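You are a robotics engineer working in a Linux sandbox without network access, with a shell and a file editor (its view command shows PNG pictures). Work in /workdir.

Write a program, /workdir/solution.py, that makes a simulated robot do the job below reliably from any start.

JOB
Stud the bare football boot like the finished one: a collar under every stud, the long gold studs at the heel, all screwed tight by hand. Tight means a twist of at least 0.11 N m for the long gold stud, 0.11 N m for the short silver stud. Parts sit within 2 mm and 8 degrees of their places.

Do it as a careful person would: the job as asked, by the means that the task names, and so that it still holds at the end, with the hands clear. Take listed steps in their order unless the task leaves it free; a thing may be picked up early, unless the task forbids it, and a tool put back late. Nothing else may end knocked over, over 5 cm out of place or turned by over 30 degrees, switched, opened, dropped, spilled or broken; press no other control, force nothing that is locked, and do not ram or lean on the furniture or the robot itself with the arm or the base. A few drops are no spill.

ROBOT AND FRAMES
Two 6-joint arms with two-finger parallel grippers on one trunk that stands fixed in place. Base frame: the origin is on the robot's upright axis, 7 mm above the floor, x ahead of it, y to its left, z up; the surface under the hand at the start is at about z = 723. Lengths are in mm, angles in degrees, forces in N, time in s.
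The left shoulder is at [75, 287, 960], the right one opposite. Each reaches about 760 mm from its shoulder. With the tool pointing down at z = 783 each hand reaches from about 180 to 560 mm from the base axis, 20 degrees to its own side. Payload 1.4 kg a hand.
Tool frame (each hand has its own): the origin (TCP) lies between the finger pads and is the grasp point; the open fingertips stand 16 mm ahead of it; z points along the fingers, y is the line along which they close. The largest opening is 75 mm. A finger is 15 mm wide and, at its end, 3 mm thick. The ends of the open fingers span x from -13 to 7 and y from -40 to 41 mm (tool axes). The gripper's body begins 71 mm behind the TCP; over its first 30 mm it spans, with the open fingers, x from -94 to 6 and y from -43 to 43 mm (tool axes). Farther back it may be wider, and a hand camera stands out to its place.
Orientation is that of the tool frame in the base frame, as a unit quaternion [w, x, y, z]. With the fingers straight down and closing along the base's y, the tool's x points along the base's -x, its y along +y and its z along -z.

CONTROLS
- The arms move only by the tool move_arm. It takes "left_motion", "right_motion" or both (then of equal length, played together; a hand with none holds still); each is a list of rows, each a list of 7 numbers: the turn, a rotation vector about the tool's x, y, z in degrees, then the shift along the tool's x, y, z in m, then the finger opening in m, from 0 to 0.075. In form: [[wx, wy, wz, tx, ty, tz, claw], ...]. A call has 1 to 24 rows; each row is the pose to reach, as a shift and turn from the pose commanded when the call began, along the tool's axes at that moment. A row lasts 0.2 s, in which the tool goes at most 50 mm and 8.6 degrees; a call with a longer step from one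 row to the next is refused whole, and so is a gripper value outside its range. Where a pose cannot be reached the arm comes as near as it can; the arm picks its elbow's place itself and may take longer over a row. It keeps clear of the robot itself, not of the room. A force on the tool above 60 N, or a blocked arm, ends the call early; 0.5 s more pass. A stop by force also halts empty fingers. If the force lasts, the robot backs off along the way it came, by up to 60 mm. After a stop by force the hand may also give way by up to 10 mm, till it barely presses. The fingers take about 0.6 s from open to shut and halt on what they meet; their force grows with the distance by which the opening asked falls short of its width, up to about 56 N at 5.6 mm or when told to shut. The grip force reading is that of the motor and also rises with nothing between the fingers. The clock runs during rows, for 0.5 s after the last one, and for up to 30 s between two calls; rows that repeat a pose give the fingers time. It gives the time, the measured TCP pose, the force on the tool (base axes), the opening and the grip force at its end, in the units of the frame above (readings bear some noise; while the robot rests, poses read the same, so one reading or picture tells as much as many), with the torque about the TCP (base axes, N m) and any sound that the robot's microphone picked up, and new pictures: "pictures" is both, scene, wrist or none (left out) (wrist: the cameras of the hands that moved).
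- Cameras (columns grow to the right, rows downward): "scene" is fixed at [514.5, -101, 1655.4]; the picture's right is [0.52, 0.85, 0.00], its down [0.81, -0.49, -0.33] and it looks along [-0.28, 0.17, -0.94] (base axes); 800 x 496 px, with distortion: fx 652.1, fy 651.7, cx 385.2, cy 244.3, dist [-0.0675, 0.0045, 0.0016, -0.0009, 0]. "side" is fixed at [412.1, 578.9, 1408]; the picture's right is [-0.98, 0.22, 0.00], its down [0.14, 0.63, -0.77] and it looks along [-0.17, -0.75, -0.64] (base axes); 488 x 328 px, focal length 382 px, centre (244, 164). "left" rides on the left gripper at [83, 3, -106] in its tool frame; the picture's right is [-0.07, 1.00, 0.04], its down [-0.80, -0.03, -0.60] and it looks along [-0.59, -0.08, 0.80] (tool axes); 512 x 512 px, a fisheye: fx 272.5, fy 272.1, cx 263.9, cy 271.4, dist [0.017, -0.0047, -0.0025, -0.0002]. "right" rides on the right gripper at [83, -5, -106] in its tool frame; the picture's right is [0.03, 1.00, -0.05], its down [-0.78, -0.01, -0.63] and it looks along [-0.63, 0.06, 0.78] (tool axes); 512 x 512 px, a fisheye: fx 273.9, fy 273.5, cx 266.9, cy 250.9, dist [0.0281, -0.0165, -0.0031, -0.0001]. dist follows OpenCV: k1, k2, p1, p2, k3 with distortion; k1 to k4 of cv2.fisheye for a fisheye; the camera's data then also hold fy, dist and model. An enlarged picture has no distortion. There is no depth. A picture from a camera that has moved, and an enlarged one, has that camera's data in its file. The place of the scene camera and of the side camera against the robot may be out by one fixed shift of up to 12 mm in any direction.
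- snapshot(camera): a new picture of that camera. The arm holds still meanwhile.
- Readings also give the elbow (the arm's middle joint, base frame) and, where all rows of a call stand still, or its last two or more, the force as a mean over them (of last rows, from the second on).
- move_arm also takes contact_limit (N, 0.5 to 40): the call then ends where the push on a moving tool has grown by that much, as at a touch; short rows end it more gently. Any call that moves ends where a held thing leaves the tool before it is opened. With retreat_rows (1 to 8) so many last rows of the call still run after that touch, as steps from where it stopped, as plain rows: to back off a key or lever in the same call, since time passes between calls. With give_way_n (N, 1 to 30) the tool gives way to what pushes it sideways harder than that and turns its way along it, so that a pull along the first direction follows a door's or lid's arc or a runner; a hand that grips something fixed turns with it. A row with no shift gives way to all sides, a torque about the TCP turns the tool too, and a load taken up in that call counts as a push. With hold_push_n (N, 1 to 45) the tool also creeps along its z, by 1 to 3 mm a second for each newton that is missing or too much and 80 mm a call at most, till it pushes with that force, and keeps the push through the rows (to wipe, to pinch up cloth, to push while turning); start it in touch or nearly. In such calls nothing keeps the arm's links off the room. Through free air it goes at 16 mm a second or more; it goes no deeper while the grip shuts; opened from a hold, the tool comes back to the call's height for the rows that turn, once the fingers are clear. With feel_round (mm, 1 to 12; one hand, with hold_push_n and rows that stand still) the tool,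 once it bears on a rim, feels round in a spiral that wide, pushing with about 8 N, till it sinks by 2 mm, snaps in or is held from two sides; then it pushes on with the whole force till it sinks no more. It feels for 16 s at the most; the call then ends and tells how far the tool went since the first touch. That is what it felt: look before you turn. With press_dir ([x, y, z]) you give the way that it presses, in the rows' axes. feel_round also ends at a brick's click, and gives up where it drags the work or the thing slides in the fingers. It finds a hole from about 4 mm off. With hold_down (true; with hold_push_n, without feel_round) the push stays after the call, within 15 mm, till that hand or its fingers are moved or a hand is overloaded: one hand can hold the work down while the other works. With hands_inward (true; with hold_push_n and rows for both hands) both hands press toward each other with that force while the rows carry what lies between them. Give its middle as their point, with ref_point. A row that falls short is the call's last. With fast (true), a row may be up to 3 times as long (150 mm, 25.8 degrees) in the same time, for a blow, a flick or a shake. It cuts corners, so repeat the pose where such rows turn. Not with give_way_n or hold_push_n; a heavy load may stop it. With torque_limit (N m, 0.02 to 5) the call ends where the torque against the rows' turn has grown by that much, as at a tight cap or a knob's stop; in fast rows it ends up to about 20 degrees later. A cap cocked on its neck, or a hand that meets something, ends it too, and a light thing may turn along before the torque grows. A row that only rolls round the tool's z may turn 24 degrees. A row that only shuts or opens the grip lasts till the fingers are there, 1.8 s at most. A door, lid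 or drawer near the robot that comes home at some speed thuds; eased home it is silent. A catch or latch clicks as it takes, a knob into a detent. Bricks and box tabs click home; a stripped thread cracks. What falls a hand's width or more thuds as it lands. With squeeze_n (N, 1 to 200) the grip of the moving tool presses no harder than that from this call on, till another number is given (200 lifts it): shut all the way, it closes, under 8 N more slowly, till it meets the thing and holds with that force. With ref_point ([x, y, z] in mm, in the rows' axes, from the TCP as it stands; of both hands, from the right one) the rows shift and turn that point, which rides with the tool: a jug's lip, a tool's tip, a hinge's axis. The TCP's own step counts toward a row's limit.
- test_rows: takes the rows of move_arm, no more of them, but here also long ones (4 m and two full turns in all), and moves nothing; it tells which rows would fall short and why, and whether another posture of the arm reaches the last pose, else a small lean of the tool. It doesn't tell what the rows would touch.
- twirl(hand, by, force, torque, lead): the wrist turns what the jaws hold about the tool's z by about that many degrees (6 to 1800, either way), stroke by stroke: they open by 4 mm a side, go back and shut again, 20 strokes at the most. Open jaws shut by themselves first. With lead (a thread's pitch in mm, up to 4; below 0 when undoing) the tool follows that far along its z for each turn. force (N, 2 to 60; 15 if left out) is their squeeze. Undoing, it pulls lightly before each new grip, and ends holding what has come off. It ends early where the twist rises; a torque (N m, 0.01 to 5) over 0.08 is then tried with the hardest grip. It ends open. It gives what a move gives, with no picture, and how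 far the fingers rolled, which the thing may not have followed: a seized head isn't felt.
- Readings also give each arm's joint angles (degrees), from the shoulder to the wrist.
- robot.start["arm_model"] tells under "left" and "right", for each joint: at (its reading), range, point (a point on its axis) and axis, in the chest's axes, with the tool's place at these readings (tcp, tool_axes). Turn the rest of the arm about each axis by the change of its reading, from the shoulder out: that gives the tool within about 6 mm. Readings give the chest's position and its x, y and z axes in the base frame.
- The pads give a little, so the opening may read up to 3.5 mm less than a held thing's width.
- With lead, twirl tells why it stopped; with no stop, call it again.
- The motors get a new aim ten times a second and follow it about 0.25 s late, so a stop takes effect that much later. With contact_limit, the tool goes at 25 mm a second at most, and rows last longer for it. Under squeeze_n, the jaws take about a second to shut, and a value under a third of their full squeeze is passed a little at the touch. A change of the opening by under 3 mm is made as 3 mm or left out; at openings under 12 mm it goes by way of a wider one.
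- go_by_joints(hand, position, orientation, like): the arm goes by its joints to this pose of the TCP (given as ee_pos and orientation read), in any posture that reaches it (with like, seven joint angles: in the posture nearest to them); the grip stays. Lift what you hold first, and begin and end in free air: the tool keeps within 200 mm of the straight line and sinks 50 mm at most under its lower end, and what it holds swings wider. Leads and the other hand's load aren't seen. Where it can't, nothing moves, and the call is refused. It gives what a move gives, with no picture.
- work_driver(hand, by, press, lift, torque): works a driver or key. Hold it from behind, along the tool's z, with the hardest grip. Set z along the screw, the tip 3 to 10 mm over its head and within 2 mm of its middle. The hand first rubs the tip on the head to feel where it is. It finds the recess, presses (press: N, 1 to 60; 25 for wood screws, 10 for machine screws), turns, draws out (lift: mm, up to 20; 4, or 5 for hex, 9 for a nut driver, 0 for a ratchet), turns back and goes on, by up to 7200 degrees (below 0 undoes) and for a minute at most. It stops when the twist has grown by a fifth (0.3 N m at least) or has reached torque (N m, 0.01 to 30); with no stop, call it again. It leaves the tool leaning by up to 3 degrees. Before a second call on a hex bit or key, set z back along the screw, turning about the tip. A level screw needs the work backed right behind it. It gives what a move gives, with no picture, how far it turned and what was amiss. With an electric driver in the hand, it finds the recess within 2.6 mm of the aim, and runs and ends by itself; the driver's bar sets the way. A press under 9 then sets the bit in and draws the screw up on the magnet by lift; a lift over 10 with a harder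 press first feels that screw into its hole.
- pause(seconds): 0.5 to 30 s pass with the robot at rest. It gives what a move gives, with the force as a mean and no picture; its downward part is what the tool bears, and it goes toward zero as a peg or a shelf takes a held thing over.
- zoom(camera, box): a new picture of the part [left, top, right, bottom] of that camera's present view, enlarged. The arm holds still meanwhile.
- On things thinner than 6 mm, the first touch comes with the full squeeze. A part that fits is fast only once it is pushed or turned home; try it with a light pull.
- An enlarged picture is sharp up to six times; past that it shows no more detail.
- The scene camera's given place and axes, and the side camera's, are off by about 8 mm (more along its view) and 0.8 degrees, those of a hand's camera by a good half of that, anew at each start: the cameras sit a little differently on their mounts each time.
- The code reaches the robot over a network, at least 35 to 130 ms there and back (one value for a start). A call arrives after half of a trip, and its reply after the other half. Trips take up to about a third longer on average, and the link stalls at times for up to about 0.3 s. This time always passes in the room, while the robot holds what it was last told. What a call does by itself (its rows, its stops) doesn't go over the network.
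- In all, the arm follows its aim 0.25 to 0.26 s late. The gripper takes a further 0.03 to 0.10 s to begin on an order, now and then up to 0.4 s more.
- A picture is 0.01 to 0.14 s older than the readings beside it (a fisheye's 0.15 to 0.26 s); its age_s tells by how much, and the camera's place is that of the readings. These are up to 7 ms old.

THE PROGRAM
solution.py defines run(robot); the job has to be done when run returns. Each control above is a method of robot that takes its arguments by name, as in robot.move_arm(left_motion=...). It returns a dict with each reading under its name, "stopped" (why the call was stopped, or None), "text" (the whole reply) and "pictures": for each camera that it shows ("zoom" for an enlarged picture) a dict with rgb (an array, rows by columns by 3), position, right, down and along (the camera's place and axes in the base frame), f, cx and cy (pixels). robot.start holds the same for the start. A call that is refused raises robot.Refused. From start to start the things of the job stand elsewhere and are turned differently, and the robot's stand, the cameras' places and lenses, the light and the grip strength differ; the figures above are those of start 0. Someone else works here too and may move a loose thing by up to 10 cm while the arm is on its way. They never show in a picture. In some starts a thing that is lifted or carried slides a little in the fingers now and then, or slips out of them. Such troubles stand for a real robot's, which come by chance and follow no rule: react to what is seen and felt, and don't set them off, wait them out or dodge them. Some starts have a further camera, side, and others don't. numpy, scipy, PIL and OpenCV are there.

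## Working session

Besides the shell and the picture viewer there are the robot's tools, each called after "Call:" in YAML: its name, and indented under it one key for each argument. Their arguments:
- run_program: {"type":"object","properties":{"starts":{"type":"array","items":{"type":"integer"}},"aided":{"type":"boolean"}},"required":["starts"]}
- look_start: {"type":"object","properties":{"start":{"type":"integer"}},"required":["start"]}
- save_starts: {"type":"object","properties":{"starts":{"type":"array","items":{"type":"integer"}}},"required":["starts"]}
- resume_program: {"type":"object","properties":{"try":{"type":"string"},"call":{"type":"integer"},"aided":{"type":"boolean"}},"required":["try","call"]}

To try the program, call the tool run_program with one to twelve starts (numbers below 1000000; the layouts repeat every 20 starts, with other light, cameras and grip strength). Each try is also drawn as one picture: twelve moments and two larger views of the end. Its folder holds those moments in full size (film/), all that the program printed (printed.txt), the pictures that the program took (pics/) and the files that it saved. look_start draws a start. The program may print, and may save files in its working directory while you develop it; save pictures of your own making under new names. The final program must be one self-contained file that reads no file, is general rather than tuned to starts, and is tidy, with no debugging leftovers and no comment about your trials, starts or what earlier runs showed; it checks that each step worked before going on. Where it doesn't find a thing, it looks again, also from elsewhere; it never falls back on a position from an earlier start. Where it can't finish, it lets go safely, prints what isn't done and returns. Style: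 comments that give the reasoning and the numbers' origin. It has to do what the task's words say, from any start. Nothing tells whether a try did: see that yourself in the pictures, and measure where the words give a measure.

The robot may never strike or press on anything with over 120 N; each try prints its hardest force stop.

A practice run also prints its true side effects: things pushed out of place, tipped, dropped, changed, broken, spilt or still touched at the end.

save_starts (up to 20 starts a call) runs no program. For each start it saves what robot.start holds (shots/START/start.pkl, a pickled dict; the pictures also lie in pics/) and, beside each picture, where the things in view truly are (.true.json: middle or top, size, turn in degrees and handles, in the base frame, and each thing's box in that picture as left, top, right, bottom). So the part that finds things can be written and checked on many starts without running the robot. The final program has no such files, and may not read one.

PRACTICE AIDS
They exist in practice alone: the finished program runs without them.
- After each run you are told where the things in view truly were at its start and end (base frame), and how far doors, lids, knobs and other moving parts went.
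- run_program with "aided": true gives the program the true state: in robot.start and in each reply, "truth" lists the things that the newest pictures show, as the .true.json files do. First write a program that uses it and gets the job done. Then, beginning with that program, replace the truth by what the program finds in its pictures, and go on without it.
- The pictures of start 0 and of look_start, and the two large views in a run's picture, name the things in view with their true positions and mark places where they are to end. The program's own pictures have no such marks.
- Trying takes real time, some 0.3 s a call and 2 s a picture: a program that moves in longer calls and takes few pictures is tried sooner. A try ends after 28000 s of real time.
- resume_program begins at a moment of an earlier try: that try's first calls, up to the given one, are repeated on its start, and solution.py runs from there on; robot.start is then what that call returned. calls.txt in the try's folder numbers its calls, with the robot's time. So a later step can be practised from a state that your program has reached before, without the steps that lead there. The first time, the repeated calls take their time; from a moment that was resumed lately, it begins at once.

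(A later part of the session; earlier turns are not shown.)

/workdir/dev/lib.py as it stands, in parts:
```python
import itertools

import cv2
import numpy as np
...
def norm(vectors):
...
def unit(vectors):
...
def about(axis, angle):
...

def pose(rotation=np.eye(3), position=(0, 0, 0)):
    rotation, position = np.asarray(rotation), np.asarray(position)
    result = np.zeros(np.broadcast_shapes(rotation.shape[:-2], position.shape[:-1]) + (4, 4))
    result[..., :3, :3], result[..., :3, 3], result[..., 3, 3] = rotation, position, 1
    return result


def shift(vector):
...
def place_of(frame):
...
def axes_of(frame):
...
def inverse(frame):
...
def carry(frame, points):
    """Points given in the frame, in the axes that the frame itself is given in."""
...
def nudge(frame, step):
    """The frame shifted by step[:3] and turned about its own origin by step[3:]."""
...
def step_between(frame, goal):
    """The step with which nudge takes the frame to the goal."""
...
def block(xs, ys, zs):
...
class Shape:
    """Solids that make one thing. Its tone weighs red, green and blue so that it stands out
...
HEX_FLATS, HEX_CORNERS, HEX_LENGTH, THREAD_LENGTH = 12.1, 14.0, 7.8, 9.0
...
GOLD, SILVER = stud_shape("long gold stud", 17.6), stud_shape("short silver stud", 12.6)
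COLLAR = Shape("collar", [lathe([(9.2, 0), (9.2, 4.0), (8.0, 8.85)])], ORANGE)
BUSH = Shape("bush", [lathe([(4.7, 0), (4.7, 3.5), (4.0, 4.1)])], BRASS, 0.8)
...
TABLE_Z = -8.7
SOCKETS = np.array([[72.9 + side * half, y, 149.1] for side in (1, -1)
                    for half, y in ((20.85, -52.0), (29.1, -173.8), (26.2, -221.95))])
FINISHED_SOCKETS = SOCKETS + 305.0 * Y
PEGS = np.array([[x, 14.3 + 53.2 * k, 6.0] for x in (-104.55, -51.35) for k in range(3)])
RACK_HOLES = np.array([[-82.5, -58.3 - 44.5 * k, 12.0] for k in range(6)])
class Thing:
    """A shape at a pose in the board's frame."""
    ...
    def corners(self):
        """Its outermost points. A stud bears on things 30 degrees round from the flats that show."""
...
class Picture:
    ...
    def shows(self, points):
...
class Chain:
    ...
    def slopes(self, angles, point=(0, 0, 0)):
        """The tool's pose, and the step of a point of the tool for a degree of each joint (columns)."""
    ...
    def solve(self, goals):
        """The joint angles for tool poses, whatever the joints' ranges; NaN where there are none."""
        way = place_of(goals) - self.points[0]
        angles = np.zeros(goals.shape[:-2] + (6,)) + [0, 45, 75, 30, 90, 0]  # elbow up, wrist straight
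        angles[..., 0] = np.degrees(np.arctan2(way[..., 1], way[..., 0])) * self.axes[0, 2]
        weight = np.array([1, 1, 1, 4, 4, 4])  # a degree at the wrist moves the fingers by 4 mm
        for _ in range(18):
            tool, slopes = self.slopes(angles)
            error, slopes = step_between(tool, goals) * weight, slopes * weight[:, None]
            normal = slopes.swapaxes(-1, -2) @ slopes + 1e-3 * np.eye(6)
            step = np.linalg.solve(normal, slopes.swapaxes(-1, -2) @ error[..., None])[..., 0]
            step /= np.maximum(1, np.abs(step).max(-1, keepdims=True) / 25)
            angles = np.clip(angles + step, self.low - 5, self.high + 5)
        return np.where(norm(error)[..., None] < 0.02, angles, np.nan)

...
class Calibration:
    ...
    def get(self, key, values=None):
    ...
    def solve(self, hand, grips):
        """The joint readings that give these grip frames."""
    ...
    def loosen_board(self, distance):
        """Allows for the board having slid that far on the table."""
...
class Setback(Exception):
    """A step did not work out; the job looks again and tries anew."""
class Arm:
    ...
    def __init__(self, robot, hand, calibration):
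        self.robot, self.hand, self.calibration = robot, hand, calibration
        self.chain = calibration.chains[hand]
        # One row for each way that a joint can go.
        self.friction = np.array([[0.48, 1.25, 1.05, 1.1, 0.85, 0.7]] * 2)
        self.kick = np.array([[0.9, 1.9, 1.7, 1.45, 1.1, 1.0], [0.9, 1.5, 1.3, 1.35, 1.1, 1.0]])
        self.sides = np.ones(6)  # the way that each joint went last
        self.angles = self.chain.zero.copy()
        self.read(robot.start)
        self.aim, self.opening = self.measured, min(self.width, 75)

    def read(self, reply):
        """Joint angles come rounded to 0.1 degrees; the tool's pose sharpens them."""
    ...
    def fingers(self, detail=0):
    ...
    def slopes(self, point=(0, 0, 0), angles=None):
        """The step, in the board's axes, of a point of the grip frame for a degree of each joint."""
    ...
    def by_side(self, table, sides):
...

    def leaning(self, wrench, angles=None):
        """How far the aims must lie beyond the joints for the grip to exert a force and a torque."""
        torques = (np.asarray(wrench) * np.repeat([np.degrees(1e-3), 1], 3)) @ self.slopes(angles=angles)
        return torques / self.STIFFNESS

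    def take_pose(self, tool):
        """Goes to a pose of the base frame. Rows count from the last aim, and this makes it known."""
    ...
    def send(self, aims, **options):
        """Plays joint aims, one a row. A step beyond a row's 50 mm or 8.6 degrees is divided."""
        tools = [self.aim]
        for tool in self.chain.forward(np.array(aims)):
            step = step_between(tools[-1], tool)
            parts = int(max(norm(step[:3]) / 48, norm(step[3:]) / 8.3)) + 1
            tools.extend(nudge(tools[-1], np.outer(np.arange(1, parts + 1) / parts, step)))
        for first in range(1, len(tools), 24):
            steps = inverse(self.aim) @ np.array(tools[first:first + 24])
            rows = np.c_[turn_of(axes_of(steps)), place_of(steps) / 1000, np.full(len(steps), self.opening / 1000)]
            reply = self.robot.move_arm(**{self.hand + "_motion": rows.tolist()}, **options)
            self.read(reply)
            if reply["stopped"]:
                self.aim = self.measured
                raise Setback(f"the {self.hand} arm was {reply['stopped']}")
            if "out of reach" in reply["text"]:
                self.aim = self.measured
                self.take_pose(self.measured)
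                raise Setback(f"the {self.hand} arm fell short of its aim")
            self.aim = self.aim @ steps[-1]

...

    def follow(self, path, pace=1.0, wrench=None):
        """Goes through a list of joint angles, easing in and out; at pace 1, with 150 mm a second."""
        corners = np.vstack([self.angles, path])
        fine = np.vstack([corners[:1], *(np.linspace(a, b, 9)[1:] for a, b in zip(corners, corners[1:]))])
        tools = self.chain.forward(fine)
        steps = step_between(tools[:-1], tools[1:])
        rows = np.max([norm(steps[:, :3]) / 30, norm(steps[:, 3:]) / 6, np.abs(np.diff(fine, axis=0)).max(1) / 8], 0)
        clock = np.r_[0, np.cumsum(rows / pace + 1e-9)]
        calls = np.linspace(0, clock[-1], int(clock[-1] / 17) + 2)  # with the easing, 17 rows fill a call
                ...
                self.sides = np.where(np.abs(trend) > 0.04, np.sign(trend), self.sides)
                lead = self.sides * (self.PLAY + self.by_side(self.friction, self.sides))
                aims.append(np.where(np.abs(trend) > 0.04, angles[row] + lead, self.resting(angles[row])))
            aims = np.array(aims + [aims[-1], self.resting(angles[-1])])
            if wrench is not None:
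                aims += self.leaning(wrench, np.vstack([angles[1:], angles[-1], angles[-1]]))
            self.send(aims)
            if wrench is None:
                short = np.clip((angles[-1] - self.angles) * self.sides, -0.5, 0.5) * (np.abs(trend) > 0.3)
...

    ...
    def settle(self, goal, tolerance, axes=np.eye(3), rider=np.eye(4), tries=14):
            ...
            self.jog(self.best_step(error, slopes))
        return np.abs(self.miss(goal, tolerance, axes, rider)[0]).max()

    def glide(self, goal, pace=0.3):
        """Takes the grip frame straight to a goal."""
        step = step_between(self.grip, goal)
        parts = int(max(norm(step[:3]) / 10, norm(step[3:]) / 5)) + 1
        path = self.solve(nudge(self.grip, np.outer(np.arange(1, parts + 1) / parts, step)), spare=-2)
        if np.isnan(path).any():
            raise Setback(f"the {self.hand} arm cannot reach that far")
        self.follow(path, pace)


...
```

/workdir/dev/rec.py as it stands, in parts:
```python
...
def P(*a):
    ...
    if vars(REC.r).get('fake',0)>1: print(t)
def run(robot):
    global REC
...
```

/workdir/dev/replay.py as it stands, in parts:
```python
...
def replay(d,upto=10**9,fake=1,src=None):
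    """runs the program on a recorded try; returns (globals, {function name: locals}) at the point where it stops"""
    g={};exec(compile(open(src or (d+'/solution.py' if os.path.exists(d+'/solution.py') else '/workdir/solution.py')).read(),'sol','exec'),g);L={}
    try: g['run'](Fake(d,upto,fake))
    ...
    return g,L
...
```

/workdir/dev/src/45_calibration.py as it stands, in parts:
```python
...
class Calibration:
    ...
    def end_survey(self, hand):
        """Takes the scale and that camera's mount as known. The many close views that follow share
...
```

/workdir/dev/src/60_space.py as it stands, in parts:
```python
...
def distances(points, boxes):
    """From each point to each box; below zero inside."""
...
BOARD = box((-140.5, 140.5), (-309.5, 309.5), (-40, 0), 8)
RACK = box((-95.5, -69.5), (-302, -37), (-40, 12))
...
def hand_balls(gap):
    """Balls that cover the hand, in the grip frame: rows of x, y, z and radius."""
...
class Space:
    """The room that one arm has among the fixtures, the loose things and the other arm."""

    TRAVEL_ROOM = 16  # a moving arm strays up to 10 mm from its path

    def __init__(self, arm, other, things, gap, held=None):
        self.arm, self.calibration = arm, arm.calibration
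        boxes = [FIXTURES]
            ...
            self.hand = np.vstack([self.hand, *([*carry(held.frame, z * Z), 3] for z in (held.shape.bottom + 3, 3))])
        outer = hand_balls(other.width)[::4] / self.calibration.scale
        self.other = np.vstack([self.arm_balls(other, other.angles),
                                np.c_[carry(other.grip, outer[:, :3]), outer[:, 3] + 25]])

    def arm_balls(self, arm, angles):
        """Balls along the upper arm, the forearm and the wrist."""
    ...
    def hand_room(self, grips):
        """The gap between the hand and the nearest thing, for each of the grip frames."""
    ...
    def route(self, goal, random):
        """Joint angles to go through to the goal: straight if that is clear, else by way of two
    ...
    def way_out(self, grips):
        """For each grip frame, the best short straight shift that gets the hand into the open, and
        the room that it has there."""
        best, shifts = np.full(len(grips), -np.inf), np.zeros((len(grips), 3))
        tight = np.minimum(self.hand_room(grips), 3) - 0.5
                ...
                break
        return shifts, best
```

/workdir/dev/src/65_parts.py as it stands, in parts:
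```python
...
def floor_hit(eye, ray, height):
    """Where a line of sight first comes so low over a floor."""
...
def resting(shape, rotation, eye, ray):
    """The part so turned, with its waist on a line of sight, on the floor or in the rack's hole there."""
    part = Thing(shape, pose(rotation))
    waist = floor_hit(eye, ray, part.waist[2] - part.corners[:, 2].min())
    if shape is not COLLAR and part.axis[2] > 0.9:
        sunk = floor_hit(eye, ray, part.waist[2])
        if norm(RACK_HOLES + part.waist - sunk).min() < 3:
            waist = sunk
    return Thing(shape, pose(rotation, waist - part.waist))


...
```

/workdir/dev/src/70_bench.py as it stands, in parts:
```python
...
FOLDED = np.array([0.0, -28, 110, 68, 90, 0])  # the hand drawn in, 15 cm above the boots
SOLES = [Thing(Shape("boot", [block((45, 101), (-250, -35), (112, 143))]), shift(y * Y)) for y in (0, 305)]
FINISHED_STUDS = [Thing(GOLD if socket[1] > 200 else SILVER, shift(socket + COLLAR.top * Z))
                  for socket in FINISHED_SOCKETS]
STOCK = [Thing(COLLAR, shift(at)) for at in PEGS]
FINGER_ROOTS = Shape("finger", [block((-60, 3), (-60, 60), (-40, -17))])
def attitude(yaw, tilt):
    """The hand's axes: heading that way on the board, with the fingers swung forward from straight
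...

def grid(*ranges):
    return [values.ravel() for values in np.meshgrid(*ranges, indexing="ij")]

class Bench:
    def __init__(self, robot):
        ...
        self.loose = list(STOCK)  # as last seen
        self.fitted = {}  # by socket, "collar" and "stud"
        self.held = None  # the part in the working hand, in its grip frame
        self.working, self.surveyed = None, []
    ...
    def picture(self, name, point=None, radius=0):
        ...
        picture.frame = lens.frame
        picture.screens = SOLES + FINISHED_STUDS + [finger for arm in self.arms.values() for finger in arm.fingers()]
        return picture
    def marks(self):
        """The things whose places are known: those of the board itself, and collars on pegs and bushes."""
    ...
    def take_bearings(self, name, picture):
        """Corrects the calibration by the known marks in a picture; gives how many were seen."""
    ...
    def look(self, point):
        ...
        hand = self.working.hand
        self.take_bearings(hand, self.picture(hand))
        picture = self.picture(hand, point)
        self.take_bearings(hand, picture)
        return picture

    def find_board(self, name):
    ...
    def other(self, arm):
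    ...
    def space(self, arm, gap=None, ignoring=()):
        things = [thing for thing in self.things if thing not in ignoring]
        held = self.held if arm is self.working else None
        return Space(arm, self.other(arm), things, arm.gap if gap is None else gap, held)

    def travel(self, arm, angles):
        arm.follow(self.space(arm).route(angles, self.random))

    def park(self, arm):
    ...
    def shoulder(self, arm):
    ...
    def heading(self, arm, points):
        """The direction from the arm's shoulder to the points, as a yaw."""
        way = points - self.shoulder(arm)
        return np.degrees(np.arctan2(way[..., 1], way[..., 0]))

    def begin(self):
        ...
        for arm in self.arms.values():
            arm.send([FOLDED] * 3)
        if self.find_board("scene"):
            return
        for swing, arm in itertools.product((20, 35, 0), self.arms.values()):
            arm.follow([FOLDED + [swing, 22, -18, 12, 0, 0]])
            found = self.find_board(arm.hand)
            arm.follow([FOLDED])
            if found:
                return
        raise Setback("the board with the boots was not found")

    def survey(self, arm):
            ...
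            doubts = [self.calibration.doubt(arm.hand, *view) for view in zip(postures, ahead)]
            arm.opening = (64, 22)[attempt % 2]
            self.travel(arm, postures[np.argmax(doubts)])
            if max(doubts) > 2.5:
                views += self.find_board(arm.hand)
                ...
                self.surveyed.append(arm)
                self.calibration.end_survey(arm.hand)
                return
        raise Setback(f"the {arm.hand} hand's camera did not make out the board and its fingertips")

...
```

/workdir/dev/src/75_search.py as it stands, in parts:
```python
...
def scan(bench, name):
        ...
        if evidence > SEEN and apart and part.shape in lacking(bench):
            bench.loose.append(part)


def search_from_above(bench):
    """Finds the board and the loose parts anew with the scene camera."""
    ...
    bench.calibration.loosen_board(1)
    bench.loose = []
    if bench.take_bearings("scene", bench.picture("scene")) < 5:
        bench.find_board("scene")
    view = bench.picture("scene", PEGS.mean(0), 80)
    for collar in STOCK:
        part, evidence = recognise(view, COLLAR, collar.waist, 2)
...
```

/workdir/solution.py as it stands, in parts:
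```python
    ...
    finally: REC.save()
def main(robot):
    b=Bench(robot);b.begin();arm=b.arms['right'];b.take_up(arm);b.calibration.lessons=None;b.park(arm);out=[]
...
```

View /workdir/start0/pics/000_scene.png

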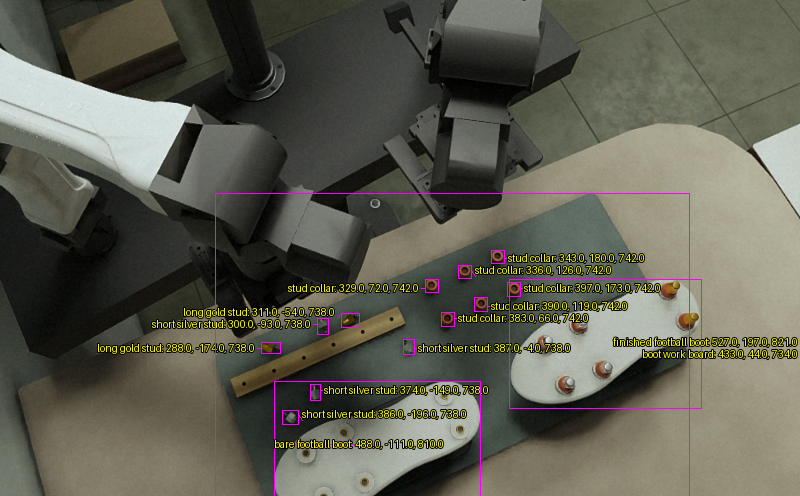

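```bash
cd /workdir && grep -n "turned\|STUD\|closed" runs/012_start2/trace.txt | sed -n '3,14p;44,66p' | cut -c1-150; grep "fine" runs/012_start2/trace.txt | awk 'NR%2==0' | sed -n '1,48p' | sed 's/  */ /g' | cut -c1-130
```

```text
78:[110] turned [-0.52  1.51 13.27] 11.12 [-0.07  1.14  0.1   0.27  0.17  0.22] [0.02, 0.02, 0.06] []
82:[114] STUD 0.41 0.79 [ 0.33  0.03  4.07  0.17  0.04 58.53]
86:[122] closed 11.51
87:[123] turned [-0.95  1.22 13.39] 11.51 [-0.36  0.89 -0.82  0.03  0.44  0.53] [-0.02, 0.01, 0.07] []
90:[126] STUD 0.42 0.78 [ 0.26  0.05  3.94 -0.12 -0.16 57.28]
94:[134] closed 11.51
95:[135] turned [-0.27  1.   14.01] 11.51 [-0.66  1.11 -0.55 -0.12  0.3   0.5 ] [0.02, -0.03, 0.05] []
98:[138] STUD 0.41 0.79 [ 0.45  0.01  3.5  -0.24 -0.16 58.75]
102:[144] closed 11.51
103:[145] turned [-0.55  1.51 12.96] 11.51 [ 0.39  1.64 -0.64  0.54  0.07  0.19] [0.03, 0.07, 0.11] []
106:[148] STUD 0.39 0.80 [ 0.28  0.02  3.34 -0.31 -0.15 57.65]
110:[155] closed 11.51
190:[269] closed 11.50
191:[270] turned [-0.12  0.44 10.21] 11.50 [-1.55  0.58 -1.04  0.02  0.52  0.56] [0.0, 0.02, 0.07] []
194:[273] STUD 0.41 0.69 [ 0.13  0.15  0.59 -0.08  0.05 -1.21]
198:[282] closed 11.50
199:[283] turned [-0.31  0.54 10.6 ] 11.50 [-0.04  1.03 -0.64 -0.03  0.1   0.45] [0.05, -0.05, 0.07] []
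202:[286] STUD 0.42 0.72 [ 0.38  0.07  0.2  -0.08 -0.16 -1.31]
206:[294] closed 11.50
237:[324] turned [-0.18  0.67 11.77] 11.50 [ 0.5   0.69 -0.16 -0.37  0.27  0.98] [0.05, 0.08, 0.07] []
240:[327] STUD 0.40 0.71 [-0.62  0.52 -0.24 -0.18  0.1  -2.18]
244:[338] closed 11.11
275:[368] turned [-0.58  0.85 11.4 ] 11.50 [ 0.33  0.51 -0.32 -0.35  0.18  1.06] [0.07, 0.0, 0.1] []
278:[371] STUD 0.40 0.72 [ 0.15  0.06 -0.53 -0.37 -0.13 -3.27]
282:[379] closed 11.11
313:[409] turned [ 1.09 -0.22 10.44] 11.50 [ 1.16 -0.31  0.03 -0.16 -0.25  0.73] [0.11, 0.04, 0.03] []
316:[412] STUD 0.45 0.73 [-0.28  0.29 -0.44 -0.21  0.09 53.45]
320:[419] closed 11.50
351:[449] turned [ 0.15  0.58 11.26] 12.10 [ 0.57  0.3  -0.15 -0.08 -0.06  0.78] [0.08, -0.01, 0.02] []
354:[452] STUD 0.40 0.70 [ 0.04  0.17 -0.54 -0.55 -0.22 45.9 ]
358:[459] closed 11.50
[296] fine 8 gap 11.50 lag [-0.76 1.1 0.16 0.27 -0.08 1.08] tw 0.85 [0.01, 0.04, 0.09] 10.30 []
[298] fine 16 gap 11.50 lag [-0.85 0.98 0.02 -0.05 -0.33 1.03] tw 0.32 [0.06, 0.04, 0.07] 10.40 []
[300] fine 24 gap 11.50 lag [-0.58 0.71 0.22 0.2 -0.31 1.06] tw 0.33 [-0.02, 0.06, 0.11] 10.00 []
[302] fine 32 gap 11.50 lag [-0.68 1.1 0.17 -0.04 -0.28 0.85] tw 0.10 [-0.01, 0.02, 0.08] 10.30 []
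[304] fine 40 gap 11.50 lag [-0.73 0.95 0.01 -0. -0.43 0.91] tw -0.02 [-0.01, 0.08, 0.12] 10.30 []
[306] fine 48 gap 11.50 lag [-0.64 0.8 0.14 0.06 -0.42 1. ] tw 0.10 [-0.03, 0.11, 0.1] 10.40 []
[308] fine 56 gap 11.50 lag [-0.58 0.78 0.28 -0.17 -0.33 0.76] tw 0.03 [0.01, 0.07, 0.11] 10.30 []
[310] fine 64 gap 11.50 lag [ 0.08 0.74 0.1 -0.16 -0.16 0.87] tw 0.20 [0.04, -0.16, 0.05] 10.90 []
[312] fine 72 gap 11.50 lag [ 0.15 0.87 0.28 -0.07 -0.16 0.96] tw 0.29 [0.04, -0.08, 0.09] 10.20 []
[314] fine 80 gap 11.50 lag [ 0.21 0.71 0.27 0.01 -0.16 0.93] tw 0.41 [0.01, -0.05, 0.1] 10.80 []
[316] fine 88 gap 11.50 lag [ 0.23 0.68 -0.14 -0.12 -0.16 0.86] tw 0.41 [0.05, -0.02, 0.1] 10.40 []
[318] fine 96 gap 11.50 lag [ 0.28 0.73 0.06 -0.14 -0.05 0.62] tw 0.22 [0.04, 0.02, 0.07] 10.50 []
[320] fine 104 gap 11.50 lag [ 0.37 0.65 -0.14 -0.14 0.02 0.86] tw 0.50 [0.04, 0.03, 0.08] 10.70 []
[322] fine 112 gap 11.50 lag [ 0.42 0.86 -0.09 -0.4 -0.01 1.05] tw 0.52 [0.07, -0.02, 0.08] 10.40 []
[324] fine 120 gap 11.50 lag [ 0.5 0.69 -0.16 -0.37 0.27 0.98] tw 0.28 [0.05, 0.08, 0.07] 10.70 []
[340] fine 8 gap 11.11 lag [-0.68 0.17 0.06 -0.14 -0.1 0.97] tw 0.91 [0.07, 0.02, 0.09] 20.10 []
[342] fine 16 gap 11.11 lag [-0.67 0.1 0.07 0.13 -0.4 0.92] tw 0.17 [0.0, 0.01, 0.11] 19.80 []
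[344] fine 24 gap 11.11 lag [-0.81 0.2 0.06 -0.17 -0.29 0.93] tw 0.27 [0.04, 0.07, 0.08] 19.40 []
[346] fine 32 gap 11.11 lag [-0.81 0.39 0.12 -0.39 -0.15 0.91] tw 0.32 [0.02, 0.05, 0.1] 19.60 []
[348] fine 40 gap 11.11 lag [-0.81 0.44 0.09 -0.12 -0.2 0.92] tw 0.19 [0.03, 0.09, 0.11] 19.30 []
[350] fine 48 gap 11.11 lag [-0.73 0.17 -0.05 -0.21 -0.32 1.02] tw 0.16 [-0.03, 0.07, 0.14] 19.30 []
[352] fine 56 gap 11.50 lag [-0.73 0.17 0.13 -0.43 -0.37 1.22] tw 0.21 [-0.04, 0.14, 0.19] 20.30 []
[354] fine 64 gap 11.50 lag [-0.19 0.26 0.18 -0.48 -0.37 1.63] tw 0.43 [0.05, -0.15, 0.26] 20.90 []
[356] fine 72 gap 11.80 lag [-0.15 0.08 -0.1 -0.61 -0.41 1.74] tw 0.54 [-0.02, -0.06, 0.29] 22.90 []
[358] fine 80 gap 12.49 lag [-0.08 0.48 0.07 -0.36 0.04 1.57] tw 0.53 [0.04, -0.07, 0.2] 22.60 []
[360] fine 88 gap 12.79 lag [-0.46 0.51 0.13 -0.6 -0.22 1.15] tw 0.36 [0.06, -0.08, 0.18] 24.30 []
[362] fine 96 gap 12.79 lag [-0.31 0.7 -0.08 -0.38 0.14 1.09] tw 0.32 [0.1, -0.04, 0.1] 23.70 []
[364] fine 104 gap 12.10 lag [ 0.23 0.51 -0.19 -0.06 -0.42 1.04] tw 1.25 [0.08, -0.01, 0.07] 21.60 []
[366] fine 112 gap 11.80 lag [ 0.56 0.66 -0.38 -0.24 -0.03 0.75] tw 0.44 [0.06, -0.02, 0.02] 19.70 []
[368] fine 120 gap 11.50 lag [ 0.33 0.51 -0.32 -0.35 0.18 1.06] tw 0.67 [0.07, 0.0, 0.1] 16.10 []
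[381] fine 8 gap 11.50 lag [-0.61 0.88 0.51 0.18 -0.52 1.34] tw 0.62 [0.06, 0.07, 0.21] 20.00 []
[383] fine 16 gap 12.10 lag [-0.64 0.71 0.6 0.05 -0.62 1.46] tw 0.50 [0.04, 0.09, 0.22] 22.80 []
[385] fine 24 gap 12.49 lag [-0.45 0.97 0.42 0.05 -0.28 0.3 ] tw -0.25 [0.03, 0.1, 0.15] 21.50 []
[387] fine 32 gap 12.79 lag [-0.49 0.57 0.56 0.1 -0.25 1.32] tw 0.57 [0.01, 0.11, 0.12] 22.40 []
[389] fine 40 gap 12.79 lag [-0.86 0.44 0.45 -0.17 0.04 0.96] tw 0.41 [0.03, 0.13, 0.11] 22.30 []
[391] fine 48 gap 12.49 lag [-0.77 0.2 0.49 0. 0.02 0.65] tw 0.22 [0.05, 0.09, 0.07] 20.80 []
[393] fine 56 gap 11.80 lag [-0.62 0.19 0.28 0.13 0.02 0.68] tw 0.27 [-0.03, 0.14, 0.05] 17.10 []
[395] fine 64 gap 11.11 lag [-0.18 0.58 0.47 -0.03 -0.17 0.58] tw 0.13 [0.07, -0.04, 0.21] 19.00 []
[397] fine 72 gap 11.50 lag [ 0.21 0.71 0.34 -0.28 -0.27 1.59] tw 0.52 [0.06, -0.05, 0.28] 21.30 []
[399] fine 80 gap 12.10 lag [ 0.19 0.26 0.19 -0.25 -0.19 0.89] tw 0.32 [0.05, -0.05, 0.21] 21.30 []
[401] fine 88 gap 12.49 lag [ 0.45 0.47 0.23 -0.8 -0.14 1.22] tw 0.17 [0.08, -0.04, 0.19] 22.90 []
[403] fine 96 gap 12.79 lag [ 1.02 0.37 0.26 -0.42 -0.53 0.8 ] tw 0.51 [0.09, -0.05, 0.15] 24.00 []
[405] fine 104 gap 12.49 lag [ 0.96 0.24 0.18 -0.64 -0.07 1.03] tw 0.30 [0.1, -0.06, 0.16] 23.30 []
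[407] fine 112 gap 12.10 lag [ 1. 0.4 0.11 -0.36 -0.21 0.94] tw 0.72 [0.06, -0.02, 0.08] 21.10 []
[409] fine 120 gap 11.50 lag [ 1.16 -0.31 0.03 -0.16 -0.25 0.73] tw 1.08 [0.11, 0.04, 0.03] 17.80 []
[421] fine 8 gap 11.11 lag [-0.51 1.44 0.47 0.42 -0.7 1.71] tw 0.67 [0.09, 0.1, 0.3] 30.90 []
[423] fine 16 gap 11.50 lag [-0.33 1.17 0.61 0.21 -1.1 1.92] tw 0.29 [-0.01, 0.08, 0.29] 32.20 []
[425] fine 24 gap 12.10 lag [-0.49 1.1 0.33 -0.2 -0.59 1.94] tw 0.82 [0.02, 0.1, 0.29] 34.70 []
```

```bash
cd /workdir && cat > dev/build.py <<'EOF'
import sys,glob,re
# usage: build.py final -> clean solution.py ; build.py dev [extra files] -> traced solution.py ; build.py lib -> only dev/lib.py
src=''.join(open(f).read() for f in sorted(glob.glob('/workdir/dev/src/*.py')))
clean=re.sub(r'(?m)^ *#P .*\n','',src).rstrip()+'\n'
open('/workdir/dev/lib.py','w').write(clean)
if sys.argv[1]=='final': open('/workdir/solution.py','w').write(clean)
if sys.argv[1]=='dev':
    dev=re.sub(r'(?m)^( *)#P ',r'\1',src).replace('def run(robot)','def main(robot)')
    open('/workdir/solution.py','w').write(dev+''.join(open(f).read() for f in ['/workdir/dev/rec.py']+sys.argv[2:]))
EOF
python3 - <<'EOF'
import re
def sub(f,a,b,n=1):
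    s=open('/workdir/dev/src/'+f).read();assert s.count(a)>=1,(f,a);open('/workdir/dev/src/'+f,'w').write(s.replace(a,b) if n==0 else s.replace(a,b,n))
sub('10_maths.py','import itertools\n','import itertools\nfrom collections import Counter, namedtuple\n')
sub('10_maths.py','def pose(rotation','''def yaw_of(vectors):
    return np.degrees(np.arctan2(vectors[..., 1], vectors[..., 0]))


def pose(rotation''')
sub('40_chain.py','''        way = place_of(goals) - self.points[0]
''','')
sub('40_chain.py','np.degrees(np.arctan2(way[..., 1], way[..., 0])) * self.axes[0, 2]','yaw_of(place_of(goals) - self.points[0]) * self.axes[0, 2]')
# arm
sub('50_arm.py','''    def leaning(self, wrench, angles=None):
        """How far the aims must lie beyond the joints for the grip to exert a force and a torque."""
        torques = (np.asarray(wrench) * np.repeat([np.degrees(1e-3), 1], 3)) @ self.slopes(angles=angles)
        return torques / self.STIFFNESS
''','''    def leading(self, angles):
        """An aim that draws each joint on to its angle, the way that it is going."""
        return angles + self.sides * (self.PLAY + self.by_side(self.friction, self.sides))

    def pressing(self, force, angles):
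        """How far the aims must lie beyond the joints for the grip to bear down with a force."""
        return -force * np.degrees(self.slopes(angles=angles)[..., 2, :]) / 1000 / self.STIFFNESS
''')
sub('50_arm.py','''    def follow(self, path, pace=1.0, wrench=None):
        """Goes through a list of joint angles, easing in and out; at pace 1, with 150 mm a second."""''','''    def follow(self, path, pace=1.0, press=None):
        """Goes through a list of joint angles, easing in and out; at pace 1, with 150 mm a second.
        A move in touch with something names the force, if only 0, with which to press down."""''')
sub('50_arm.py','''                lead = self.sides * (self.PLAY + self.by_side(self.friction, self.sides))
                aims.append(np.where(np.abs(trend) > 0.04, angles[row] + lead, self.resting(angles[row])))''','''                aims.append(np.where(np.abs(trend) > 0.04, self.leading(angles[row]), self.resting(angles[row])))''')
sub('50_arm.py','''            if wrench is not None:
                aims += self.leaning(wrench, np.vstack([angles[1:], angles[-1], angles[-1]]))
            self.send(aims)
            if wrench is None:''','''            self.send(aims + self.pressing(press or 0, np.vstack([angles[1:], angles[-1], angles[-1]])))
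            if press is None:''')
sub('50_arm.py','''    def glide(self, goal, pace=0.3):
        """Takes the grip frame straight to a goal."""
        step = step_between(self.grip, goal)
        parts = int(max(norm(step[:3]) / 10, norm(step[3:]) / 5)) + 1
        path = self.solve(nudge(self.grip, np.outer(np.arange(1, parts + 1) / parts, step)), spare=-2)
        if np.isnan(path).any():
            raise Setback(f"the {self.hand} arm cannot reach that far")
        self.follow(path, pace)
''','''    def path(self, grips):
        """The joint angles for grip frames that were planned before; they may use up half the margin."""
        angles = self.solve(grips, spare=-self.MARGIN / 2)
        if np.isnan(angles).any():
            raise Setback(f"the {self.hand} arm cannot reach that far")
        return angles

    def glide(self, goal, pace=0.3, press=None):
        """Takes the grip frame straight to a goal."""
        step = step_between(self.grip, goal)
        parts = int(max(norm(step[:3]) / 10, norm(step[3:]) / 5)) + 1
        self.follow(self.path(nudge(self.grip, np.outer(np.arange(1, parts + 1) / parts, step))), pace, press)
''')
sub('50_arm.py','''        self.angles = self.chain.zero.copy()
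''','''        self.balked = []  # postures in which the robot would not go on
        self.angles = self.chain.zero.copy()
''')
sub('50_arm.py','''            if reply["stopped"]:
                self.aim = self.measured
                raise Setback(f"the {self.hand} arm was {reply['stopped']}")
            if "out of reach" in reply["text"]:
                self.aim = self.measured
                self.take_pose(self.measured)
                raise Setback(f"the {self.hand} arm fell short of its aim")
''','''            if reply["stopped"] or "out of reach" in reply["text"]:
                #P P('BALK', self.angles, [l for l in reply['text'].split('\\n') if not l.startswith(('time','left_','right_','chest'))])
                self.aim = self.measured
                self.balked.append(self.angles)
                if not reply["stopped"]:
                    self.take_pose(self.measured)
                raise Setback(f"the {self.hand} arm did not get to its aim: {reply['stopped'] or 'out of reach'}")
''')
sub('50_arm.py','''        return np.abs(self.miss(goal, tolerance, axes, rider)[0]).max()
''','''        #P P('    settle', _, self.miss(goal, tolerance, axes, rider)[0] * tolerance)
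        return np.abs(self.miss(goal, tolerance, axes, rider)[0]).max()
''')
# space
sub('60_space.py','''    TRAVEL_ROOM = 16  # a moving arm strays up to 10 mm from its path
''','''    TRAVEL_ROOM = 16  # a moving arm strays up to 10 mm from its path
    SLOW_ROOM = 8  # and half of that as it eases in and out
    LEAST_ROOM = 1.5  # guided by its camera, the hand is good to a millimetre
''')
sub('60_space.py','np.full(len(grips), -np.inf), np.zeros((len(grips), 3))','np.full(len(grips), -np.inf), np.tile(20 * Z, (len(grips), 1))')
sub('60_space.py','''        return shifts, best
''','''        return shifts, best

    def access(self, grips, spare=2):
        """The room at each grip frame that the arm can get to from the open; 0 for the others."""
        angles = self.arm.solve(grips, spare)
        room = self.room(angles)
        free = room > self.LEAST_ROOM
        for posture in self.arm.balked:
            free &= np.abs(angles - posture).max(1) > 6
        if free.any():
            free[free] = self.way_out(grips[free])[1] > self.SLOW_ROOM
        return np.where(free, room, 0)
''')
# parts
sub('65_parts.py','''on the floor or in the rack's hole there."""''','''on the floor, peg or rack that is there."""''')
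sub('65_parts.py','''    if shape is not COLLAR and part.axis[2] > 0.9:
        sunk = floor_hit(eye, ray, part.waist[2])
        if norm(RACK_HOLES + part.waist - sunk).min() < 3:
            waist = sunk
''','''    seats = (PEGS if shape is COLLAR else RACK_HOLES) + part.waist
    seated = eye + ray * (seats[0, 2] - eye[2]) / ray[2]
    if part.axis[2] > 0.9 and norm(seats - seated).min() < 3:
        waist = seated
''')
# bench
sub('70_bench.py','''SOLES = [Thing(Shape("boot", [block((45, 101), (-250, -35), (112, 143))]), shift(y * Y)) for y in (0, 305)]
FINISHED_STUDS = [Thing(GOLD if socket[1] > 200 else SILVER, shift(socket + COLLAR.top * Z))
                  for socket in FINISHED_SOCKETS]
''','''STUDS = [GOLD, SILVER, SILVER] * 2  # for each socket: the first of either row is at the heel
FINISHED_STUDS = [Thing(shape, shift(at + COLLAR.top * Z)) for shape, at in zip(STUDS, FINISHED_SOCKETS)]
SCREENS = [*(Thing(Shape("boot", [block((45, 101), (-250, -35), (112, 143))]), shift(y * Y)) for y in (0, 305)),
           Thing(Shape("rack", [block((-95, -70), (-301, -38), (0, 11))]), pose()), *FINISHED_STUDS]
''')
sub('70_bench.py','SOLES + FINISHED_STUDS + [finger','SCREENS + [finger')
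sub('70_bench.py','''def grid(*ranges):''','''def level_axes(grip):
    """Ahead, to the left and up, for a hand whose fingers close level."""
    side = unit(grip[:3, 1] * [1, 1, 0])
    return np.c_[np.cross(side, Z), side, Z]


def grid(*ranges):''')
sub('70_bench.py','''        self.fitted = {}  # by socket, "collar" and "stud"
''','''        self.fitted = {}  # by socket and shape
        self.twists = {}  # by socket, for the studs that are tight
        self.misses = []  # grip frames at which taking a part did not work out
''')
sub('70_bench.py','''        self.take_bearings(hand, self.picture(hand))
        picture = self.picture(hand, point)
        self.take_bearings(hand, picture)
        return picture
''','''        #P g = self.working.grip
        self.calibration.loosen_board(0.1)
        picture = self.picture(hand)
        expected = picture.shows(np.array([mark.middle for mark in self.marks()]) + 5 * Z).sum()
        seen = self.take_bearings(hand, picture)
        if seen < (expected - 3) / 4:
            raise Setback("the board is not where it was")
        picture = self.picture(hand, point)
        self.take_bearings(hand, picture)
        #P P('    look', seen, 'of', expected, step_between(g, self.working.grip))
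        picture.screens += [thing for thing in self.things if norm(thing.waist - point) > 4]
        return picture
''')
sub('70_bench.py','''        held = self.held if arm is self.working else None
''','''        held = self.held if arm is self.working and self.held not in ignoring else None
''')
sub('70_bench.py','''    def travel(self, arm, angles):
        arm.follow(self.space(arm).route(angles, self.random))
''','''    def withdraw(self, arm):
        """Gets the hand slowly out of a tight place, past whatever stands between its fingers."""
        if self.space(arm).hand_room(arm.grip[None])[0] < Space.SLOW_ROOM:
            between = [thing for thing in self.things if norm(thing.waist - place_of(arm.grip)) < 12]
            goal = shift(self.space(arm, ignoring=between).way_out(arm.grip[None])[0][0]) @ arm.grip
            if np.isfinite(arm.solve(goal, spare=-1)).all():
                arm.glide(goal, 0.25)

    def travel(self, arm, angles, gap=None):
        """Goes to a posture, opening or closing the fingers to a gap on the way."""
        self.withdraw(arm)
        if gap:
            arm.opening = gap * self.calibration.scale
        arm.follow(self.space(arm, max(gap or 0, arm.gap)).route(angles, self.random))

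    def approach(self, grip, ignoring, gap=None):
        """Takes the working hand to the open place from which it can get to a grip frame."""
        way = self.space(self.working, gap, ignoring).way_out(grip[None])[0][0]
        self.travel(self.working, self.working.path(shift(way) @ grip), gap)
''')
sub('70_bench.py','''        way = points - self.shoulder(arm)
        return np.degrees(np.arctan2(way[..., 1], way[..., 0]))
''','''        return yaw_of(points - self.shoulder(arm))
''')
sub('70_bench.py','''            arm.send([FOLDED] * 3)
        if self.find_board("scene"):
            return
        for swing, arm in itertools.product((20, 35, 0), self.arms.values()):
            arm.follow([FOLDED + [swing, 22, -18, 12, 0, 0]])
''','''            arm.send([FOLDED] * 3)
        self.locate_board()

    def locate_board(self):
        """Finds the board from above, or else with a hand that looks round from high over the boots."""
        if self.find_board("scene"):
            return
        for swing, arm in itertools.product((20, 35, 0), self.arms.values()):
            arm.follow([FOLDED, FOLDED + [swing, 22, -18, 12, 0, 0]])
''')
sub('70_bench.py','''            arm.opening = (64, 22)[attempt % 2]
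            self.travel(arm, postures[np.argmax(doubts)])
''','''            self.travel(arm, postures[np.argmax(doubts)], (64, 22)[attempt % 2])
''')
sub('70_bench.py','''                self.calibration.end_survey(arm.hand)
''','''                self.calibration.end_survey(arm.hand)
                #P P('SURVEY', arm.hand, attempt, 'scale', self.calibration.scale * 100, 'board', self.calibration.get('board'), 'eye', self.calibration.get(arm.hand), 'fr', arm.friction.mean(0))
''')
sub('75_search.py','''    bench.loose = []
    if bench.take_bearings("scene", bench.picture("scene")) < 5:
        bench.find_board("scene")
''','''    if bench.take_bearings("scene", bench.picture("scene")) < 5:
        bench.locate_board()
    bench.loose = []
''')
sub('75_search.py','''            bench.loose.append(part)

''','''            bench.loose.append(part)
            #P P('  found', name, part.shape.name, part.waist, part.axis, evidence)

''')
EOF
cat > dev/src/80_plans.py <<'EOF'
# ---------------------------------------------------------------------------------------------
# Planning. The sole is too high and too far off for a hand that points straight down, so the
# hand leans, and holds parts with the corner of its pads. Its "hold" is the tilt that it has
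# while the part is upright. A stud that lies is taken from its head's side with the fingers
# swung back, which gives a hold of 90 degrees more than the tilt.
# ---------------------------------------------------------------------------------------------

BITE = 3.1  # the pads' corner reaches past the waist, to 0.9 mm short of what the part is set on
PAD_WIDTH = 13.5
OPEN = 30  # leaves 6 mm beside a collar, and as much between a finger and the next socket's
HOLDS = {0: (42, 36, 48, 30), 90: (58, 54, 63, 68, 72)}  # for each stance, the best first

Grasp = namedtuple("Grasp", "cost arm part grip gap direct")


def stance(part):
    """0 for a part that is upright, 90 for one that lies and 180 for one that is upside down."""
    return 90 * round(np.degrees(np.arccos(np.clip(part.axis[2], -1, 1))) / 90)


def hold_of(held):
    return np.degrees(np.arctan2(-held.axis[0], -held.axis[2]))


def as_held(part, grip):
    """The part in the grip frame, once the pads have centred and squared it."""
    ahead = level_axes(grip)[:, 0]
    axis = np.copysign(1, part.axis @ ahead) * ahead if stance(part) == 90 else part.axis
    axis = unit(axis @ axes_of(grip) * [1, 0, 1])
    held = Thing(part.shape, pose(np.c_[Y, np.cross(axis, Y), axis]))
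    return Thing(part.shape, shift(carry(inverse(grip), part.waist) * [1, 0, 1] - held.waist) @ held.frame)


def grips_on(part, yaws, tilts):
    """Grip frames that have a resting part's waist well inside the pads."""
    lying = stance(part) == 90
    # How far the fingertips reach down past the waist: beside a part that lies, nearly to the floor.
    depth = (HEX_FLATS / 2 - 0.5 if lying else BITE) + (2 if lying and part.shape is COLLAR else 0)
    rise, slope = depth if lying else 1, np.tan(np.radians(np.maximum(tilts, 1)))
    back = np.where(tilts < 0, BITE + 0.4, (np.minimum(rise / slope, PAD_WIDTH) - rise * slope) / 2)
    up = PAD_WIDTH * np.sin(np.radians(np.maximum(-tilts, 0))) - depth
    return pose(attitude(yaws, tilts), part.waist - back[:, None] * (about(Z, yaws) @ X) + np.outer(up, Z))


def swing(bench, arm, socket, grip):
    """The longest run of poses, 10 degrees apart and clockwise, that a grip frame which heads along X
    can take round a socket."""
    centre = SOCKETS[socket]
    grips = pose(about(Z, bench.heading(arm, centre) + np.arange(130, -131, -10)), centre) @ shift(-centre) @ grip
    ignoring = [bench.held, bench.fitted.get((socket, STUDS[socket]))]
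    free = bench.space(arm, OPEN, ignoring).access(grips, spare=1) > 0
    runs = np.split(np.arange(len(free)), np.nonzero(np.diff(free))[0] + 1)
    return grips[max((run for run in runs if free[run[0]]), key=len, default=[])]


def can_set(bench, arm, socket, shape, hold):
    """Whether the arm can set a part on the socket with that hold; a stud it must also turn by 60 degrees."""
    foot = 0 if shape is COLLAR else BUSH.top + THREAD_LENGTH
    grip = pose(attitude(0, hold), Thing(shape, shift(SOCKETS[socket] + (foot - BITE) * Z)).waist)
    return len(swing(bench, arm, socket, grip)) >= (4 if shape is COLLAR else 8)


def best_grasp(bench, arm, part, holds, like=None):
    """The arm's best way to take a part, or None. It is direct if it gives one of the holds."""
    lying = stance(part) == 90
    tilts = [*np.subtract(HOLDS[90], 90), 0, 15, 30, 44] if lying else [*HOLDS[0], 15, 0]
    turns, tilts = grid(np.arange(0, 360, 10), np.array(tilts))
    grips = grips_on(part, turns + lying * yaw_of(part.axis), tilts)
    direct = np.isin(tilts + stance(part), holds) & (turns * lying == 0) & (abs(part.axis[2]) * lying < 0.1)
    askew = lying * np.abs(np.sin(np.radians(turns)))
    cost = np.where(direct, np.abs(tilts + stance(part) - HOLDS[90 * lying][0]),
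                    100 + 25 * askew + np.abs(tilts - (10 if lying else 44)) / 3)
    cost += np.abs((yaw_of(grips[:, :3, 1]) + 90 - bench.heading(arm, part.waist)) % 360 - 180) / 20
    for miss in bench.misses:
        cost += 40 * (norm(step_between(miss, grips)) < 15)
    if like is not None:
        cost -= 8 * (norm(step_between(like, grips)[:, 3:]) < 6)
    # The fingers open by 7 mm a side more than the part is wide, or by half of that where it is cramped.
    widths = 2 * np.abs(grips[:, :3, 1] @ (part.corners - part.waist).T).max(1)
    best = None
    for gap in (21, 25, 29, 33, 41):
        spare = (gap - widths) / 2
        fitting = np.nonzero((spare > 3.2) & (spare < 10) & (cost < (best.cost if best else np.inf)))[0]
        room = bench.space(arm, gap, [part]).access(grips[fitting]) if len(fitting) else []
        for k, clear in zip(fitting, room):
            total = cost[k] + 3 * max(7 - spare[k], 0) + 6 * max(2.8 - clear, 0)
            if clear and (best is None or total < best.cost):
                best = Grasp(total, arm, part, grips[k], gap, direct[k])
    return best


def choose_grasp(bench, arms, parts, socket, like=None):
    """The best way to take one of the parts. Changing arms is only worth it for a direct grasp."""
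    found = []
    for rank, arm in enumerate(arms):
        holds = [hold for pose_ in {stance(part) for part in parts} for hold in HOLDS.get(pose_, ())
                 if can_set(bench, arm, socket, parts[0].shape, hold)]
        grasps = [best_grasp(bench, arm, part, holds, like) for part in parts]
        found += [(grasp.cost + 50 * rank, grasp) for grasp in grasps if grasp]
        if any(cost < 50 for cost, _ in found):
            break
    if not found:
        raise Setback(f"no hand can get at a {parts[0].shape.name}")
    return min(found, key=lambda pair: pair[0])[1]


def clear_spots(bench):
    """Places on the board and the table, 25 mm from any edge and 40 mm from any other part."""
    xs, ys = grid(np.arange(-175, -20, 28.0), np.arange(-380, 221, 40.0))
    spots = np.c_[xs, ys, np.full(len(xs), -1.0)]
    beyond = np.abs(spots[:, :2]) - BOARD[3:5] - BOARD[6]
    spots[:, 2] = np.where(beyond.max(1) > 0, TABLE_Z, 0)
    others = np.array([*PEGS, *(part.waist for part in bench.loose)])
    return spots[(np.abs(beyond.max(1)) > 20) & (distances(spots, RACK[None])[:, 0] > 20)
                 & (norm(spots[:, None] - others).min(1) > 40)]


def resting_place(bench, socket):
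    """The grip frame at which to put the held part down, if possible so that a direct grasp can follow."""
    arm, held = bench.working, bench.held
    # A stud would topple if it were stood on its thread. The last 15 degrees a part may drop by itself.
    tilts = (hold_of(held) - np.array([90, -90, 0] if held.shape is COLLAR else [90, -90]) + 180) % 360 - 180
    tilt = np.clip(tilts[np.abs(tilts - 10).argmin()], -38, 48)
    part = Thing(held.shape, pose(attitude(0, tilt)) @ held.frame)
    height = 0.5 - min(part.corners[:, 2].min(), PAD_WIDTH * np.sin(np.radians(min(tilt, 0))))
    spots = clear_spots(bench)
    index, yaws = grid(np.arange(len(spots)), np.arange(0, 360, 20))
    moves = pose(about(Z, yaws), spots[index] + height * Z)
    moves = moves[bench.space(arm, arm.gap + 14, [held]).access(moves @ pose(attitude(0, tilt))) > 2.4]
    if not len(moves):
        raise Setback(f"there is no place to put the {held.shape.name} down")
    merit = np.zeros(len(moves))
    for taker in (arm, bench.other(arm)):
        holds = [hold for hold in HOLDS[stance(part)] if can_set(bench, taker, socket, held.shape, hold)]
        for rank, hold in enumerate(holds):
            grip = grips_on(part, np.array([yaw_of(part.axis) * stance(part) / 90]), np.array([hold - stance(part)]))
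            space = Space(taker, None, bench.things, OPEN + 8)  # with room for the part to land a little off
            merit = np.maximum(merit, (space.access(moves @ grip, spare=6) > 2.4) * (1000 - 100 * rank))
            if merit.any():
                break
        if merit.any():
            break
    #P P('  resting', hold_of(held), tilt, len(moves), (merit > 0).sum(), taker.hand, holds)
    return moves[(merit - norm(place_of(moves) - place_of(arm.grip))).argmax()] @ pose(attitude(0, tilt))


def best_stroke(bench, arm, socket):
    """The grip frames of the widest stroke round a stud. Its flats come round every 60 degrees, and
    the closing pads make up for 10 that are missing."""
    strokes = []
    for hold in (42, 48, 36, 54, 60):
        grips = swing(bench, arm, socket, pose(attitude(0, hold), SOCKETS[socket] + (COLLAR.top + 2.7) * Z))
        count = max(count for count in (0, 6, 7, 12, 13, 18, 19) if count <= len(grips))
        strokes.append(grips[(len(grips) - count) // 2:][:count])
    return max(strokes, key=lambda stroke: len(stroke) // 6)


EOF
python3 - <<'EOF'
def sub(f,a,b):
    s=open('/workdir/dev/src/'+f).read();assert s.count(a)==1,(f,a);open('/workdir/dev/src/'+f,'w').write(s.replace(a,b))
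sub('60_space.py','''        outer = hand_balls(other.width)[::4] / self.calibration.scale
        self.other = np.vstack([self.arm_balls(other, other.angles),
                                np.c_[carry(other.grip, outer[:, :3]), outer[:, 3] + 25]])
''','''        outer, grip = hand_balls(other.width)[::4] / self.calibration.scale, self.calibration.grip(other.hand, posture)
        self.other = np.vstack([self.arm_balls(other, posture), np.c_[carry(grip, outer[:, :3]), outer[:, 3] + 25]])
''')
sub('60_space.py','def __init__(self, arm, other, things, gap, held=None):','def __init__(self, arm, gap, held, things, other, posture):')
sub('70_bench.py','''        return Space(arm, self.other(arm), things, arm.gap if gap is None else gap, held)
''','''        other = self.other(arm)
        posture = FOLDED if other is self.working else other.angles  # it will have made way
        return Space(arm, gap or arm.gap, held, things, other, posture)
''')
sub('80_plans.py','Space(taker, None, bench.things, OPEN + 8)','bench.space(taker, OPEN + 8, [held])')
EOF
```

```text
(no output)
```

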